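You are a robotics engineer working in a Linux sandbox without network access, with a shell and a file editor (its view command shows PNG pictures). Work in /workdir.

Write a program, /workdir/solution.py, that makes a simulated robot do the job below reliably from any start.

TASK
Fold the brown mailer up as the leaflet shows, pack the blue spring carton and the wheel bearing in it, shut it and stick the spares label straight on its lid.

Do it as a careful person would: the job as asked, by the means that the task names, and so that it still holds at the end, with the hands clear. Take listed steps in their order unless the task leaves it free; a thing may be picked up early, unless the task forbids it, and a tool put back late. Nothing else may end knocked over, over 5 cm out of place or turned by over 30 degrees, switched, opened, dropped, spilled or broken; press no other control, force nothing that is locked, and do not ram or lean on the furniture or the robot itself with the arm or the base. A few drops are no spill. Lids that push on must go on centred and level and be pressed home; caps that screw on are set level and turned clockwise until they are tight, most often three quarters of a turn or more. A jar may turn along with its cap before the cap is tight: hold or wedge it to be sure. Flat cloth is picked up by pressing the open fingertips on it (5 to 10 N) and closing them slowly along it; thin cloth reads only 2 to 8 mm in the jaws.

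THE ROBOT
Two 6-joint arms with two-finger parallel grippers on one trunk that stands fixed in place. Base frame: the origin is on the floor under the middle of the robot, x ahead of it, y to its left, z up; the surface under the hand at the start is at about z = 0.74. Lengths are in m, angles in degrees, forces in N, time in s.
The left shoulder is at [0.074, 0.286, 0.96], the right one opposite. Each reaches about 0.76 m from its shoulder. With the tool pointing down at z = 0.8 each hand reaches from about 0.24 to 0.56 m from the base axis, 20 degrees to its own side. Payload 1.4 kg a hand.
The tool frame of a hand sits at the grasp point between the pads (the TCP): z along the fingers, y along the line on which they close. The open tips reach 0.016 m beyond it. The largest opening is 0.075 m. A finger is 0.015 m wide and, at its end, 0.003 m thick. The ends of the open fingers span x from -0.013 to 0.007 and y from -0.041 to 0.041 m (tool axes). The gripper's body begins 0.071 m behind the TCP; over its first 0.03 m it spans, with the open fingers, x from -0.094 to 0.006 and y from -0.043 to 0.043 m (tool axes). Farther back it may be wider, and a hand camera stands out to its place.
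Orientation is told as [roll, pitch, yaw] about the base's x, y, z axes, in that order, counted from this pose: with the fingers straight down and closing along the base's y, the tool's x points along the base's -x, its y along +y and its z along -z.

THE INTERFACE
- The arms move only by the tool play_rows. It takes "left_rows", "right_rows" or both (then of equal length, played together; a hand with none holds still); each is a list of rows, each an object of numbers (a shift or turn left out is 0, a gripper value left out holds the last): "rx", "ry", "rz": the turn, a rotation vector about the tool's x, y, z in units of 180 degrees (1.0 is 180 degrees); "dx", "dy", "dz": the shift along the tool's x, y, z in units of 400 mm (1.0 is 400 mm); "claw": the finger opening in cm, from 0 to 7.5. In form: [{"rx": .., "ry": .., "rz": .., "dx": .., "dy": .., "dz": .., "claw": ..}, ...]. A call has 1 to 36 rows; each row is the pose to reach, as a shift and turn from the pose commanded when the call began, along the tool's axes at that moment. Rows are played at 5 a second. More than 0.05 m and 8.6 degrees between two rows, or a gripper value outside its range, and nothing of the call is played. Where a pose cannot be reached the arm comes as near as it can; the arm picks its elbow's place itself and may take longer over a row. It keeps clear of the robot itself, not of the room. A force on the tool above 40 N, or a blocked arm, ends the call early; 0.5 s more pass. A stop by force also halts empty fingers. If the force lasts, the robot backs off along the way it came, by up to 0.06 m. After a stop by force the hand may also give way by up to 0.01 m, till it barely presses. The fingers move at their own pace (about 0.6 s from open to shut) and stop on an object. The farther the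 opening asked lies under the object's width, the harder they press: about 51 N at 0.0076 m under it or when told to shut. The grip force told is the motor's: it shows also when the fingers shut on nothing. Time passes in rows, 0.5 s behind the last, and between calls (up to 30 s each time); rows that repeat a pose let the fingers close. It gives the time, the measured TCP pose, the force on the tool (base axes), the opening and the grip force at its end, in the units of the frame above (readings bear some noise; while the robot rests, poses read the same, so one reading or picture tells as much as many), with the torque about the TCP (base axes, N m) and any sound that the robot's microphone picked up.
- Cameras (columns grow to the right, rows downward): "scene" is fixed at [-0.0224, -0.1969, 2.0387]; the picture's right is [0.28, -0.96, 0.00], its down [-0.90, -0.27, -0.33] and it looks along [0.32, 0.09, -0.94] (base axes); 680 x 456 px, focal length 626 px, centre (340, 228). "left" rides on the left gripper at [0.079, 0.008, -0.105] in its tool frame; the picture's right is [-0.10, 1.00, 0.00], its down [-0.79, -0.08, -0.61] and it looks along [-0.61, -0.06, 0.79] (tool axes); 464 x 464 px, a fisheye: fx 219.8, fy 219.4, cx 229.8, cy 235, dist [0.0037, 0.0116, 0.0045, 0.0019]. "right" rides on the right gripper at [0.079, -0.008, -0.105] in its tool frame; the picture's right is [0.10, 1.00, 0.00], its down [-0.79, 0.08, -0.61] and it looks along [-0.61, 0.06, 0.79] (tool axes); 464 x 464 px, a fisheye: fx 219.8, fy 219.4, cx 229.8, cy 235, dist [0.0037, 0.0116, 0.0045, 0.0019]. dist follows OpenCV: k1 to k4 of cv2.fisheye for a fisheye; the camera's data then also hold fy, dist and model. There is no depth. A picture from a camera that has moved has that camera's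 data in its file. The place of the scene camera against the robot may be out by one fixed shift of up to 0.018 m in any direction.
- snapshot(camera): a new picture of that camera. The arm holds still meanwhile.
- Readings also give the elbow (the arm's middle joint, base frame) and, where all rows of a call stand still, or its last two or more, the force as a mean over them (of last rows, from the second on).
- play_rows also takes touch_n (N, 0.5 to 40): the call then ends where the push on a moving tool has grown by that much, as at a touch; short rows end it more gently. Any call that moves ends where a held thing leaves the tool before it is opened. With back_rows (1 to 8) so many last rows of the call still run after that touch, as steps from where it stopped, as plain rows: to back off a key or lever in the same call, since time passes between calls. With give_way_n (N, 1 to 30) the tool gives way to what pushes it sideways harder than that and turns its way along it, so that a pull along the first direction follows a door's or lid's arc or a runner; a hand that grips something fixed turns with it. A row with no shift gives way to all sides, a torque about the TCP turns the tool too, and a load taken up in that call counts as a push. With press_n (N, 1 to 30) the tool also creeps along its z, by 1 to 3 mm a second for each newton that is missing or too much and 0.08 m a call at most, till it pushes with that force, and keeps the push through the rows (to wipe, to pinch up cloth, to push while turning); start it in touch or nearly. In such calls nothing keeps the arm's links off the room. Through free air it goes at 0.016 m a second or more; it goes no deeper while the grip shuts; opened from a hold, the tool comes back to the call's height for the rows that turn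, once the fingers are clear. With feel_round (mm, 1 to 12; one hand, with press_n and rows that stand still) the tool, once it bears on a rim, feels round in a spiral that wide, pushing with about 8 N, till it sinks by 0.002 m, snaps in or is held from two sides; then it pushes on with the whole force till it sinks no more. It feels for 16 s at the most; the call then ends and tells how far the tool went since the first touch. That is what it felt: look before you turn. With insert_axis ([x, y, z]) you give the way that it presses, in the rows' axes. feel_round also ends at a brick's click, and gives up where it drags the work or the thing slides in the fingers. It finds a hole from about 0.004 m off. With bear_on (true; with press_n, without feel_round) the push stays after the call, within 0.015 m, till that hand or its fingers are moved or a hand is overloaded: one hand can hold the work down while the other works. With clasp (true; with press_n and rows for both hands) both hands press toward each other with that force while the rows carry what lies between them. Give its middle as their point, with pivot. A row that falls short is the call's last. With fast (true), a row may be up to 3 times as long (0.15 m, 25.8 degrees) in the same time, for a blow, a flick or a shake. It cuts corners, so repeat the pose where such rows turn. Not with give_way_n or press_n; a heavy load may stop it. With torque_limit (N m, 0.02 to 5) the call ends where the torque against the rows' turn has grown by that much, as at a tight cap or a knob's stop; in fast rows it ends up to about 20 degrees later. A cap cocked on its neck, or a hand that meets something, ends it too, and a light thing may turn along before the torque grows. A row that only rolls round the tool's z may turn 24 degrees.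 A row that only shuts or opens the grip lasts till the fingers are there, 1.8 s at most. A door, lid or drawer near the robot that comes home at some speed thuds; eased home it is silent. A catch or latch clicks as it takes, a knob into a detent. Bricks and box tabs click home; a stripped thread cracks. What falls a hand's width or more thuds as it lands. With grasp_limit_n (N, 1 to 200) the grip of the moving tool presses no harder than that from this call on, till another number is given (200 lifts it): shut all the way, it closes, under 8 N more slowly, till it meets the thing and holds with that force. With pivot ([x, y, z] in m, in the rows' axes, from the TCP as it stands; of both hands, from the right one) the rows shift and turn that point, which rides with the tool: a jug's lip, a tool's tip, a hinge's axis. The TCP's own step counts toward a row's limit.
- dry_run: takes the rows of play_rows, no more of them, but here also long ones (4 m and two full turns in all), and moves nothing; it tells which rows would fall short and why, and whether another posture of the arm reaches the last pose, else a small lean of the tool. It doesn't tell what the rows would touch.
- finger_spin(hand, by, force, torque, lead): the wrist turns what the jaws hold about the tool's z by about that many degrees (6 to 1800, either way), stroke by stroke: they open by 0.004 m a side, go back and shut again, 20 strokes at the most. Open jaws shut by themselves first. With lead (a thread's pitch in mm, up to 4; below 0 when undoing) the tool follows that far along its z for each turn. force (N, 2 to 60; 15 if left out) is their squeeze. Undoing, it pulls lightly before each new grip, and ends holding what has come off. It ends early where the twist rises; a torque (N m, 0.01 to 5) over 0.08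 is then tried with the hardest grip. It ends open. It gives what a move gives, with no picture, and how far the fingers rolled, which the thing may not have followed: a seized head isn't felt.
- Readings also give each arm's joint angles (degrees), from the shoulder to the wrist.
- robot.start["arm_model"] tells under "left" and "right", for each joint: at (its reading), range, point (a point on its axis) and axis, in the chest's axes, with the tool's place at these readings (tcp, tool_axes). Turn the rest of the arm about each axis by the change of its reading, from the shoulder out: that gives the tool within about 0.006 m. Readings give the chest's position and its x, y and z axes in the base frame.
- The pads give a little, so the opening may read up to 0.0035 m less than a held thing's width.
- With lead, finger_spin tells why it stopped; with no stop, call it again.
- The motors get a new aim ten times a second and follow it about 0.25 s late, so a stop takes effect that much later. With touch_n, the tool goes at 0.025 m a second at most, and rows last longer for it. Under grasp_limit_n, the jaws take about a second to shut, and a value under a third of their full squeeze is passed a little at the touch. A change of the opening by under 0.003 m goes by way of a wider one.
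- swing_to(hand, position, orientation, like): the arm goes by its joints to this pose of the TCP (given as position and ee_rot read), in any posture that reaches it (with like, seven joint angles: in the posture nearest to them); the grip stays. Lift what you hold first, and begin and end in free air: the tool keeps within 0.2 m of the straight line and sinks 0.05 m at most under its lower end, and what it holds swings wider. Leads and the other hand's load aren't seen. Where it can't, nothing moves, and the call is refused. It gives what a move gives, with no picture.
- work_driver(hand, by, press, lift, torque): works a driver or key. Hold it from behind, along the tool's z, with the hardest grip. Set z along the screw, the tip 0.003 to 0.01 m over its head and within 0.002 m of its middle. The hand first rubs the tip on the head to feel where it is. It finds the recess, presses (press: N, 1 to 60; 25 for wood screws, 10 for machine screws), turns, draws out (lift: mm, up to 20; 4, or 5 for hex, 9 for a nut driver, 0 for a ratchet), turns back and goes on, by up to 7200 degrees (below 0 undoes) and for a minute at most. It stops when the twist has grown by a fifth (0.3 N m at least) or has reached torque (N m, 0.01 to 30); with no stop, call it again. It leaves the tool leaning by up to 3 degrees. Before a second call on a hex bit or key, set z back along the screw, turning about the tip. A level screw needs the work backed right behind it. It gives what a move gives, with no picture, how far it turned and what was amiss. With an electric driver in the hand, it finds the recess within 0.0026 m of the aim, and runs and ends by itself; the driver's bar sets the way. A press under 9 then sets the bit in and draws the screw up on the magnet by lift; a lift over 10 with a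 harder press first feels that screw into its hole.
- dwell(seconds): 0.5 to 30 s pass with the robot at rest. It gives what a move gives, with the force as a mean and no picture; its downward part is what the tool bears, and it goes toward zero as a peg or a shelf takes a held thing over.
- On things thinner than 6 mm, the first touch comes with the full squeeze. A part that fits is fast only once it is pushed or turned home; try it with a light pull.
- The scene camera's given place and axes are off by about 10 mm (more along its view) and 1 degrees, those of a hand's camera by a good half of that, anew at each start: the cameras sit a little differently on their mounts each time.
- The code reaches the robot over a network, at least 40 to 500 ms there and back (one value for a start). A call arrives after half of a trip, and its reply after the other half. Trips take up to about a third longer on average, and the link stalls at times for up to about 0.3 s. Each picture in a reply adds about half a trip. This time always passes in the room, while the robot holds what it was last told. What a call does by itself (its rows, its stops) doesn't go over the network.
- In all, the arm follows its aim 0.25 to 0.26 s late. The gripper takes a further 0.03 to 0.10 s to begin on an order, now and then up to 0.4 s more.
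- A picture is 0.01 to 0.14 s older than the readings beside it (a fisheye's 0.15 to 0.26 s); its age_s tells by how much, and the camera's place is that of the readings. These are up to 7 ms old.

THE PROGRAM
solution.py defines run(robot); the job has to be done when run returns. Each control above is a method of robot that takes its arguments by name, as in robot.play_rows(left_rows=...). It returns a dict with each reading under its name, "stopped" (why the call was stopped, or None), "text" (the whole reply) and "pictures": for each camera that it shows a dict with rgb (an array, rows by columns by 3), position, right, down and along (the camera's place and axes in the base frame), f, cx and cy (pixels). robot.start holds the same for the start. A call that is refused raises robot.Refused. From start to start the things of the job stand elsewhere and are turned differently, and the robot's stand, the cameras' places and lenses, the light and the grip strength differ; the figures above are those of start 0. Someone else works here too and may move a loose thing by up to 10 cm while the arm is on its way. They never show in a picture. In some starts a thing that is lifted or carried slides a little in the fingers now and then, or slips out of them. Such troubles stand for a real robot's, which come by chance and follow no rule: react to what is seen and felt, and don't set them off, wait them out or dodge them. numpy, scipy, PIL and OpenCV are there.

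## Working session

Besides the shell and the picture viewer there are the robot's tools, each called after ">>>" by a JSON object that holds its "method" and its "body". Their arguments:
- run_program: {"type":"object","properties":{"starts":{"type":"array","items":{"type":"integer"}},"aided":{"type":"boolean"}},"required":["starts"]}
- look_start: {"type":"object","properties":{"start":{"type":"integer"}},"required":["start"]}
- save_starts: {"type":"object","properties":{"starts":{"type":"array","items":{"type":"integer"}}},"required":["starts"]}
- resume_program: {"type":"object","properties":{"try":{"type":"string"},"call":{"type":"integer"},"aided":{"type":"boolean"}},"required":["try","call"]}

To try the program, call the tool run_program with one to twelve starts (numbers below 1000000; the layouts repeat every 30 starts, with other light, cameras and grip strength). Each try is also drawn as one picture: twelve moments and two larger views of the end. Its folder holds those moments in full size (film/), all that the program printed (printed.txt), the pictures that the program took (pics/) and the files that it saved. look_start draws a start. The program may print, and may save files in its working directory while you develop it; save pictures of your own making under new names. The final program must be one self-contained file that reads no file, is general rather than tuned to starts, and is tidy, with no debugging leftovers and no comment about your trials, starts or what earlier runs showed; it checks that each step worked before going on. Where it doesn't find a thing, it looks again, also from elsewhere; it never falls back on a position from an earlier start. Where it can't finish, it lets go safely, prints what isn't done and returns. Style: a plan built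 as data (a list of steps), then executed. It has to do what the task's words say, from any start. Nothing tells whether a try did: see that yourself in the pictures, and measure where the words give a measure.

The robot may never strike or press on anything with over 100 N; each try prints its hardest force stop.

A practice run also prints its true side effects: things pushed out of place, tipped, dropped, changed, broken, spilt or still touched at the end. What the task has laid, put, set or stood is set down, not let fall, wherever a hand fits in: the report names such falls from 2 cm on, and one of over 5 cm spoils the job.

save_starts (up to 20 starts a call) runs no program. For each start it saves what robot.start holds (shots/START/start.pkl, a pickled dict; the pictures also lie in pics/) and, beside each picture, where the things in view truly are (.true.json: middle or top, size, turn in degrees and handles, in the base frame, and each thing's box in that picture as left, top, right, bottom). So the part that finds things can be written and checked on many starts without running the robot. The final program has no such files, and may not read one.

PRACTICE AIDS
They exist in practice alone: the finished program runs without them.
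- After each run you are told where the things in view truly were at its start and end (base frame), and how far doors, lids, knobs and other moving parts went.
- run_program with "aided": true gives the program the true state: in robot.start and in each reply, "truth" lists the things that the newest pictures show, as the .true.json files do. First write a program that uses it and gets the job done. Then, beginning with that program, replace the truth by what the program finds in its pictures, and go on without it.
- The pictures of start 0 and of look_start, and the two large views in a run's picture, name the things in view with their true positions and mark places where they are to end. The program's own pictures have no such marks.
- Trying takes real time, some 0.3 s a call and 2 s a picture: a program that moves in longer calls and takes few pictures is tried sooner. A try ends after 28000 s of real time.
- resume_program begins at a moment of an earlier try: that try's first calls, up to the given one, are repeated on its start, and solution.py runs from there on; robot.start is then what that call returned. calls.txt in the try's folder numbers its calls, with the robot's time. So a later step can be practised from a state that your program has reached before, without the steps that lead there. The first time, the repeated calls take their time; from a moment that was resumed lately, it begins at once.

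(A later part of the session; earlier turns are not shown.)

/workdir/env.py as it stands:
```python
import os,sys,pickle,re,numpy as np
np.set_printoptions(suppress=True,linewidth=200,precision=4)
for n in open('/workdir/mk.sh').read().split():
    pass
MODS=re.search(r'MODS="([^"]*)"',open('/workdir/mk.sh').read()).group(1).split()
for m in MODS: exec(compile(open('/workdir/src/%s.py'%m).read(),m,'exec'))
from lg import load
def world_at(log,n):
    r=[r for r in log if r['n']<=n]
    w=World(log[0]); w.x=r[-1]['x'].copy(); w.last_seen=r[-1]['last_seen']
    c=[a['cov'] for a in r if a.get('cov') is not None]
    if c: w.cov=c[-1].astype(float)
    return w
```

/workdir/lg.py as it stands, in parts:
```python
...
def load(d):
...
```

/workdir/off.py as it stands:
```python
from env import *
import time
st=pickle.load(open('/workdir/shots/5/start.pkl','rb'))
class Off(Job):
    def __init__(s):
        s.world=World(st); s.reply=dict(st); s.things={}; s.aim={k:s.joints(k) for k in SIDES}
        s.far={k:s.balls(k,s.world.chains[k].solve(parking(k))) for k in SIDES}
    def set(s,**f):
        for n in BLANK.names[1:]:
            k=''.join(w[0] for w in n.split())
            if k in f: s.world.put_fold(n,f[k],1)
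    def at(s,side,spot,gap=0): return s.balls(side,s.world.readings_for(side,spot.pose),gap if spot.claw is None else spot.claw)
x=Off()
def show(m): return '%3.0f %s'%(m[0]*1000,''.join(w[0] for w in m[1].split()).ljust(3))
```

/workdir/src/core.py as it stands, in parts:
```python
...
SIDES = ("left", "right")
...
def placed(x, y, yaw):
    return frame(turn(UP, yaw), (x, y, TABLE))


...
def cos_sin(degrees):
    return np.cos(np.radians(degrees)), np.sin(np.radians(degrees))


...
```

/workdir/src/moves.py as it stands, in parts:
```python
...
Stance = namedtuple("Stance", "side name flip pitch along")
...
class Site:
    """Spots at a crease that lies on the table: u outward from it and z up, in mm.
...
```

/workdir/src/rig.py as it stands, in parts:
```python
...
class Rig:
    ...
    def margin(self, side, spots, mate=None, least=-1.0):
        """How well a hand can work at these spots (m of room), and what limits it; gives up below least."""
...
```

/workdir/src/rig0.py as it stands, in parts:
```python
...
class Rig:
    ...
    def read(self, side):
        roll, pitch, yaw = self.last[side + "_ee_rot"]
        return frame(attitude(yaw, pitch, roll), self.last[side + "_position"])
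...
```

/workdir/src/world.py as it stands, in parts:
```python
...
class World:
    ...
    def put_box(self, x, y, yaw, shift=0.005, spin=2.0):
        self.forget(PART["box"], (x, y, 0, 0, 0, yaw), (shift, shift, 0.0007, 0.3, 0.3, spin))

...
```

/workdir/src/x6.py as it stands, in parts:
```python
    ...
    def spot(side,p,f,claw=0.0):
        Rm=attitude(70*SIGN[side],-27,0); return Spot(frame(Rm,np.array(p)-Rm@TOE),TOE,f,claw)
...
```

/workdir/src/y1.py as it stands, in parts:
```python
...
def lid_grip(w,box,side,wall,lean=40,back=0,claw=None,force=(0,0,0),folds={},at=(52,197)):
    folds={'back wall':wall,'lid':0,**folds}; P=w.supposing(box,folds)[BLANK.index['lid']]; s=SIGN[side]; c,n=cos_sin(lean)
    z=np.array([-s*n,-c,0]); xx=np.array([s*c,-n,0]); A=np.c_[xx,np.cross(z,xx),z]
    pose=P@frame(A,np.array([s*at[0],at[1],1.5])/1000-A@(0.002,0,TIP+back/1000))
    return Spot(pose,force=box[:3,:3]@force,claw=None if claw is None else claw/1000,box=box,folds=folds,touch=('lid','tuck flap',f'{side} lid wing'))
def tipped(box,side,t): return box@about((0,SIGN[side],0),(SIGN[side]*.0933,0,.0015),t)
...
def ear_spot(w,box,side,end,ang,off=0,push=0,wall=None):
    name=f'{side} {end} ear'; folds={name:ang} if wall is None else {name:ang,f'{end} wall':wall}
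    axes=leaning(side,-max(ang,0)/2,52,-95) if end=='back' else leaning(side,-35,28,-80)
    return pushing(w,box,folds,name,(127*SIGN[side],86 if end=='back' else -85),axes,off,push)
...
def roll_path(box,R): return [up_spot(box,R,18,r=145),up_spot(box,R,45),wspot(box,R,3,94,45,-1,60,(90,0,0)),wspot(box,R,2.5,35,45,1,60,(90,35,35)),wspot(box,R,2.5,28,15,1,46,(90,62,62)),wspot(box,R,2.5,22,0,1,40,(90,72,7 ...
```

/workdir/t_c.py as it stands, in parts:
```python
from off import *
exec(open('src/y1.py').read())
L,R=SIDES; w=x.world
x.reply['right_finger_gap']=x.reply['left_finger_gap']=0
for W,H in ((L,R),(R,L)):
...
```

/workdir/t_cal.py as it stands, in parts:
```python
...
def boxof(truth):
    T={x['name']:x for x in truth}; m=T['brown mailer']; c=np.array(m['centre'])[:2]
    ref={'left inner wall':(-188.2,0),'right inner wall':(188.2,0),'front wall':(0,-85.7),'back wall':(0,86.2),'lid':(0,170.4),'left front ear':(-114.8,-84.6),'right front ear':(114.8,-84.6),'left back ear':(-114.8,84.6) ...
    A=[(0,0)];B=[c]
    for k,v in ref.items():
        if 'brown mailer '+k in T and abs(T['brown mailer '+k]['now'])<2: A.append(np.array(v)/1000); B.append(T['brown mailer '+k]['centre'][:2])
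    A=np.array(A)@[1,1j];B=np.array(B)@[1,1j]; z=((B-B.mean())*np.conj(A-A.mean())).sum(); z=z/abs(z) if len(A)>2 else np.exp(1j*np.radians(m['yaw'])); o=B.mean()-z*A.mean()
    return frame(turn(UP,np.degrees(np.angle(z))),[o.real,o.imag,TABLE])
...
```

```bash
cd /workdir; cat >> src/y1.py <<'E'
def arc(box,st,th,lag,push=(0,0),r=30,claw=None,folds={}):
    S=Site(box,st._replace(name='back wall')); psi=th+lag; c,s=cos_sin(th); a,b=cos_sin(psi)
    sp=S.spot(168.5*c+r*a,1.5+168.5*s+r*b,90-psi,push=push,claw=claw,folds={'back wall':th,'tuck flap':lag,'lid':0,**folds}); sp.touch=('tuck flap',); return sp
E
cat > t_d.py <<'E'
from off import *
exec(open('src/y1.py').read())
L,R=SIDES; w=x.world
x.reply['right_finger_gap']=x.reply['left_finger_gap']=0
W,H=R,L
for xc in (.37,.44):
  for yc in (.12,.18):
   for yaw in (-75,-90,-105):
    box=placed(xc,yc,yaw); x.world.put_box(xc,yc,yaw); x.set(fw=87,bw=86,tf=21,rfe=88,rbe=0,lfe=0,lbe=0); k=W[0]
    best=[]
    for lag,pitch,flip,along in product((30,50),(-15,-35,0,15,30),(1,-1),(-35,35)):
        st=Stance(H,'tuck flap',flip,pitch,along)
        h=x.margin(H,[arc(box,st,87,lag,(0,-6),claw=3),arc(box,st,87,lag,r=76,claw=40)],None,.004)
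        if h[0]<.005: continue
        m1=x.at(H,arc(box,st,87,lag,claw=3)); x.set(rbe=0,tf=lag)
        eb=x.margin(W,[ear_spot(w,box,W,'back',a,12*(a==0),wall=87) for a in (0,45,90,130,165)],m1); x.set(rbe=88)
        t=x.margin(H,[arc(tipped(box,W,45),st,87,lag,claw=3,folds={'right outer wall':45})])
        ro=x.margin(W,roll_path(box,W),m1)
        best.append((min(h[0],eb[0],ro[0]),t[0],f'{lag} {pitch} {flip} {along} hold {show(h)} earB {show(eb)} tilt {show(t)} roll {show(ro)}'))
    print(xc,yc,yaw,*[b[2] for b in sorted(best,key=lambda b:-b[0]-.1*b[1])[:2]],sep=' | ')
E
time python t_d.py
```

```text
0.37 | 0.12 | -75 | 30 -35 1 -35 hold  36 s   earB  19 rfe tilt -21 j4  roll  21 oa  | 30 30 -1 35 hold  16 j6  earB  19 rfe tilt -24 j6  roll  27 tf 
0.37 | 0.12 | -90 | 50 30 -1 35 hold  32 j3  earB  19 rfe tilt  34 j6  roll  18 oa  | 30 30 -1 35 hold  38 l   earB  19 rfe tilt   1 j6  roll  29 tf 
0.37 | 0.12 | -105 | 50 -35 1 -35 hold  33 s   earB   5 oa  tilt  41 l   roll -13 t   | 50 30 -1 35 hold  38 l   earB  19 rfe tilt  38 l   roll -13 t  
0.37 | 0.18 | -75 | 50 30 -1 35 hold  12 t   earB  -0 j3  tilt  20 j6  roll  17 tf  | 30 -35 1 -35 hold  37 s   earB  -0 j3  tilt   6 j4  roll  20 oa 
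0.37 | 0.18 | -90 | 30 30 -1 35 hold  38 l   earB  19 rfe tilt  15 j6  roll  29 tf  | 50 30 -1 35 hold  38 j3  earB  19 rfe tilt  38 l   roll  16 oa 
0.37 | 0.18 | -105 | 30 -35 1 -35 hold  26 j6  earB  19 rfe tilt  41 l   roll -13 t   | 30 30 -1 35 hold  38 l   earB  19 rfe tilt  38 l   roll -13 t  
0.44 | 0.12 | -75 | 50 -35 1 -35 hold  29 s   earB  -0 j3  tilt  40 j4  roll   9 oa  | 50 30 -1 35 hold  23 j6  earB  -0 j3  tilt  19 j6  roll  14 tf 
0.44 | 0.12 | -90 | 50 30 -1 35 hold  35 s   earB  19 rfe tilt  38 l   roll  19 tf  | 30 30 -1 35 hold  38 l   earB  19 rfe tilt -14 j4  roll  29 tf 
0.44 | 0.12 | -105 | 30 30 -1 35 hold  38 l   earB  19 rfe tilt  31 j4  roll  25 j3  | 50 30 -1 35 hold  38 l   earB  19 rfe tilt  38 l   roll  13 oa 
0.44 | 0.18 | -75 | 50 -35 1 -35 hold  29 s   earB  -0 j3  tilt  41 l   roll   7 oa  | 50 30 -1 35 hold  34 s   earB  -0 j3  tilt  33 j6  roll  15 tf 
0.44 | 0.18 | -90 | 50 30 -1 35 hold  38 l   earB  19 rfe tilt  38 l   roll  19 oa  | 30 30 -1 35 hold  38 l   earB  19 rfe tilt  27 j6  roll  29 tf 
0.44 | 0.18 | -105 | 30 30 -1 35 hold  38 l   earB  19 rfe tilt  38 l   roll  29 tf  | 30 15 -1 35 hold  40 l   earB  19 rfe tilt  38 j6  roll  12 oa 
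real	0m8.578s
user	0m8.589s
sys	0m0.080s
```

```bash
cd /workdir; cat > t_d.py <<'E'
from off import *
exec(open('src/y1.py').read())
L,R=SIDES; w=x.world
x.reply['right_finger_gap']=x.reply['left_finger_gap']=0
W,H=L,R
for xc in (.36,.40,.44):
  for yc in (.0,.05,.1):
   for yaw in (-75,-90,-105):
    box=placed(xc,yc,yaw); x.world.put_box(xc,yc,yaw); x.set(fw=87,bw=86,tf=21,rfe=90,rbe=90,lfe=0,lbe=0,row=90,rwt=90,riw=90); k=W[0]
    best=[]
    for lag,pitch,flip,along in product((35,50),(-15,-30,15,30),(1,-1),(-35,35)):
        st=Stance(H,'tuck flap',flip,pitch,along)
        h=x.margin(H,[arc(box,st,87,lag,(0,-6),claw=3),arc(box,st,87,lag,r=76,claw=40)],None,.004)
        if h[0]<.005: continue
        m1=x.at(H,arc(box,st,87,lag,claw=3)); x.set(lbe=0,lfe=0,tf=lag)
        eb=x.margin(W,[ear_spot(w,box,W,'back',a,12*(a==0),wall=87) for a in (0,45,90,130,165)],m1); x.set(lbe=88)
        ef=x.margin(W,[ear_spot(w,box,W,'front',a,12*(a==0),wall=87) for a in (0,45,90,130,165)],m1); x.set(lfe=88)
        t=x.margin(H,[arc(tipped(box,W,45),st,87,lag,claw=3,folds={W+' outer wall':45})])
        ro=x.margin(W,roll_path(box,W),m1)
        best.append((min(h[0],eb[0],ef[0],ro[0]),t[0],f'{lag} {pitch} {flip} {along} hold {show(h)} earB {show(eb)} earF {show(ef)} tilt {show(t)} roll {show(ro)}'))
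    b=sorted(best,key=lambda b:-b[0]-.1*b[1])[:1]
    if b and b[0][0]>-.002: print(xc,yc,yaw,b[0][2])
E
time python t_d.py; python - <<'E'
import json,glob,numpy as np
for s in range(30):
    T={}
    for a in glob.glob('/workdir/shots/%d/**/*.true.json'%s,recursive=True):
        j=json.load(open(a)); j=j if isinstance(j,list) else j.get('things',j)
        for t in j: T[t['name']]=t
    f=T.get('spares label'); m=T.get('brown mailer')
    print(s, f and (np.round(f['centre'][:2],2).tolist(),round(f['yaw'])), m and (np.round(m['centre'][:2],2).tolist(),round(m['yaw'])),end=' | ')
E
```

```text
0.36 0.0 -105 35 -30 -1 -35 hold  36 s   earB  22 bw  earF  15 llw tilt -23 j4  roll  10 oa 
0.36 0.05 -105 35 -30 -1 -35 hold  36 s   earB  22 bw  earF  15 llw tilt -23 j4  roll  12 oa 
0.36 0.1 -105 35 -30 -1 -35 hold  36 s   earB  13 j4  earF  15 llw tilt -23 j4  roll  14 oa 
0.4 0.0 -90 50 30 1 35 hold  19 j6  earB  21 tf  earF  15 llw tilt  19 j6  roll  16 tf 
0.4 0.0 -105 50 -30 -1 -35 hold  34 s   earB  -0 j3  earF  15 llw tilt  -0 j3  roll   2 oa 
0.4 0.05 -90 50 30 1 35 hold   9 j6  earB  21 tf  earF  15 llw tilt  -0 j3  roll  15 tf 
0.4 0.1 -90 35 -30 -1 -35 hold  32 s   earB  22 bw  earF  15 llw tilt  -8 j4  roll  10 oa 
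0.44 0.0 -75 50 30 1 35 hold  33 s   earB  21 tf  earF  15 llw tilt  38 l   roll  16 j3 
0.44 0.0 -90 50 30 1 35 hold  23 j6  earB  21 tf  earF  15 llw tilt  -0 j3  roll  15 tf 
0.44 0.0 -105 50 -30 -1 -35 hold  32 s   earB  -0 j3  earF  15 llw tilt  -0 j3  roll   3 oa 
0.44 0.05 -75 35 30 1 35 hold  33 s   earB  22 bw  earF  15 llw tilt  -0 j3  roll  21 j3 
0.44 0.05 -90 50 30 1 35 hold  13 j6  earB  21 tf  earF  15 llw tilt  -0 j3  roll  14 tf 
0.44 0.1 -75 35 30 1 35 hold  27 j6  earB  22 bw  earF  15 llw tilt  -0 j3  roll  25 tf 
0.44 0.1 -90 35 -30 -1 -35 hold  31 s   earB  22 bw  earF  15 llw tilt  -4 j4  roll  10 oa 
0 ([0.43, -0.4], -70) ([0.32, -0.15], -98) | 1 ([0.56, -0.28], -59) ([0.37, 0.04], -58) | 2 ([0.58, -0.4], -110) ([0.48, -0.14], -109) | 3 ([0.47, -0.31], -59) ([0.4, 0.05], 172) | 4 ([0.38, -0.36], -53) ([0.45, -0.02], 70) | 5 ([0.41, -0.23], -107) ([0.38, 0.0], 9) | 6 ([0.39, -0.39], -65) ([0.34, 0.02], -71) | 7 ([0.49, -0.37], -75) ([0.35, -0.01], -97) | 8 ([0.56, -0.33], -93) ([0.43, -0.04], -127) | 9 ([0.29, -0.42], -98) ([0.33, -0.11], -37) | 10 ([0.56, -0.42], -81) ([0.47, -0.12], -42) | 11 ([0.52, -0.24], -58) ([0.52, 0.01], 33) | 12 ([0.58, -0.24], -82) ([0.38, 0.05], -73) | 13 ([0.38, -0.4], -92) ([0.32, -0.08], -116) | 14 ([0.35, -0.35], -118) ([0.49, 0.02], 119) | 15 ([0.52, -0.36], -66) ([0.45, -0.05], -59) | 16 ([0.38, -0.37], -108) ([0.34, -0.07], -71) | 17 ([0.32, -0.32], -96) ([0.39, -0.02], -112) | 18 ([0.42, -0.22], -93) ([0.5, 0.04], 42) | 19 ([0.55, -0.45], -101) ([0.53, -0.1], 43) | 20 ([0.48, -0.23], -106) ([0.42, 0.16], -157) | 21 ([0.49, -0.32], -109) ([0.48, 0.0], 85) | 22 ([0.5, -0.16], -80) ([0.39, 0.18], 154) | 23 ([0.35, -0.26], -73) ([0.41, 0.04], -60) | 24 ([0.48, -0.43], -51) ([0.5, -0.02], 144) | 25 ([0.46, -0.33], -58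) ([0.36, -0.01], -122) | 26 ([0.4, -0.39], -125) ([0.39, -0.05], -25) | 27 ([0.64, -0.2], -68) ([0.43, 0.11], -106) | 28 ([0.62, -0.2], -113) ([0.48, 0.16], -90) | 29 ([0.44, -0.38], -115) ([0.32, 0.03], -117) | 
real	0m10.770s
user	0m10.915s
sys	0m0.052s
```

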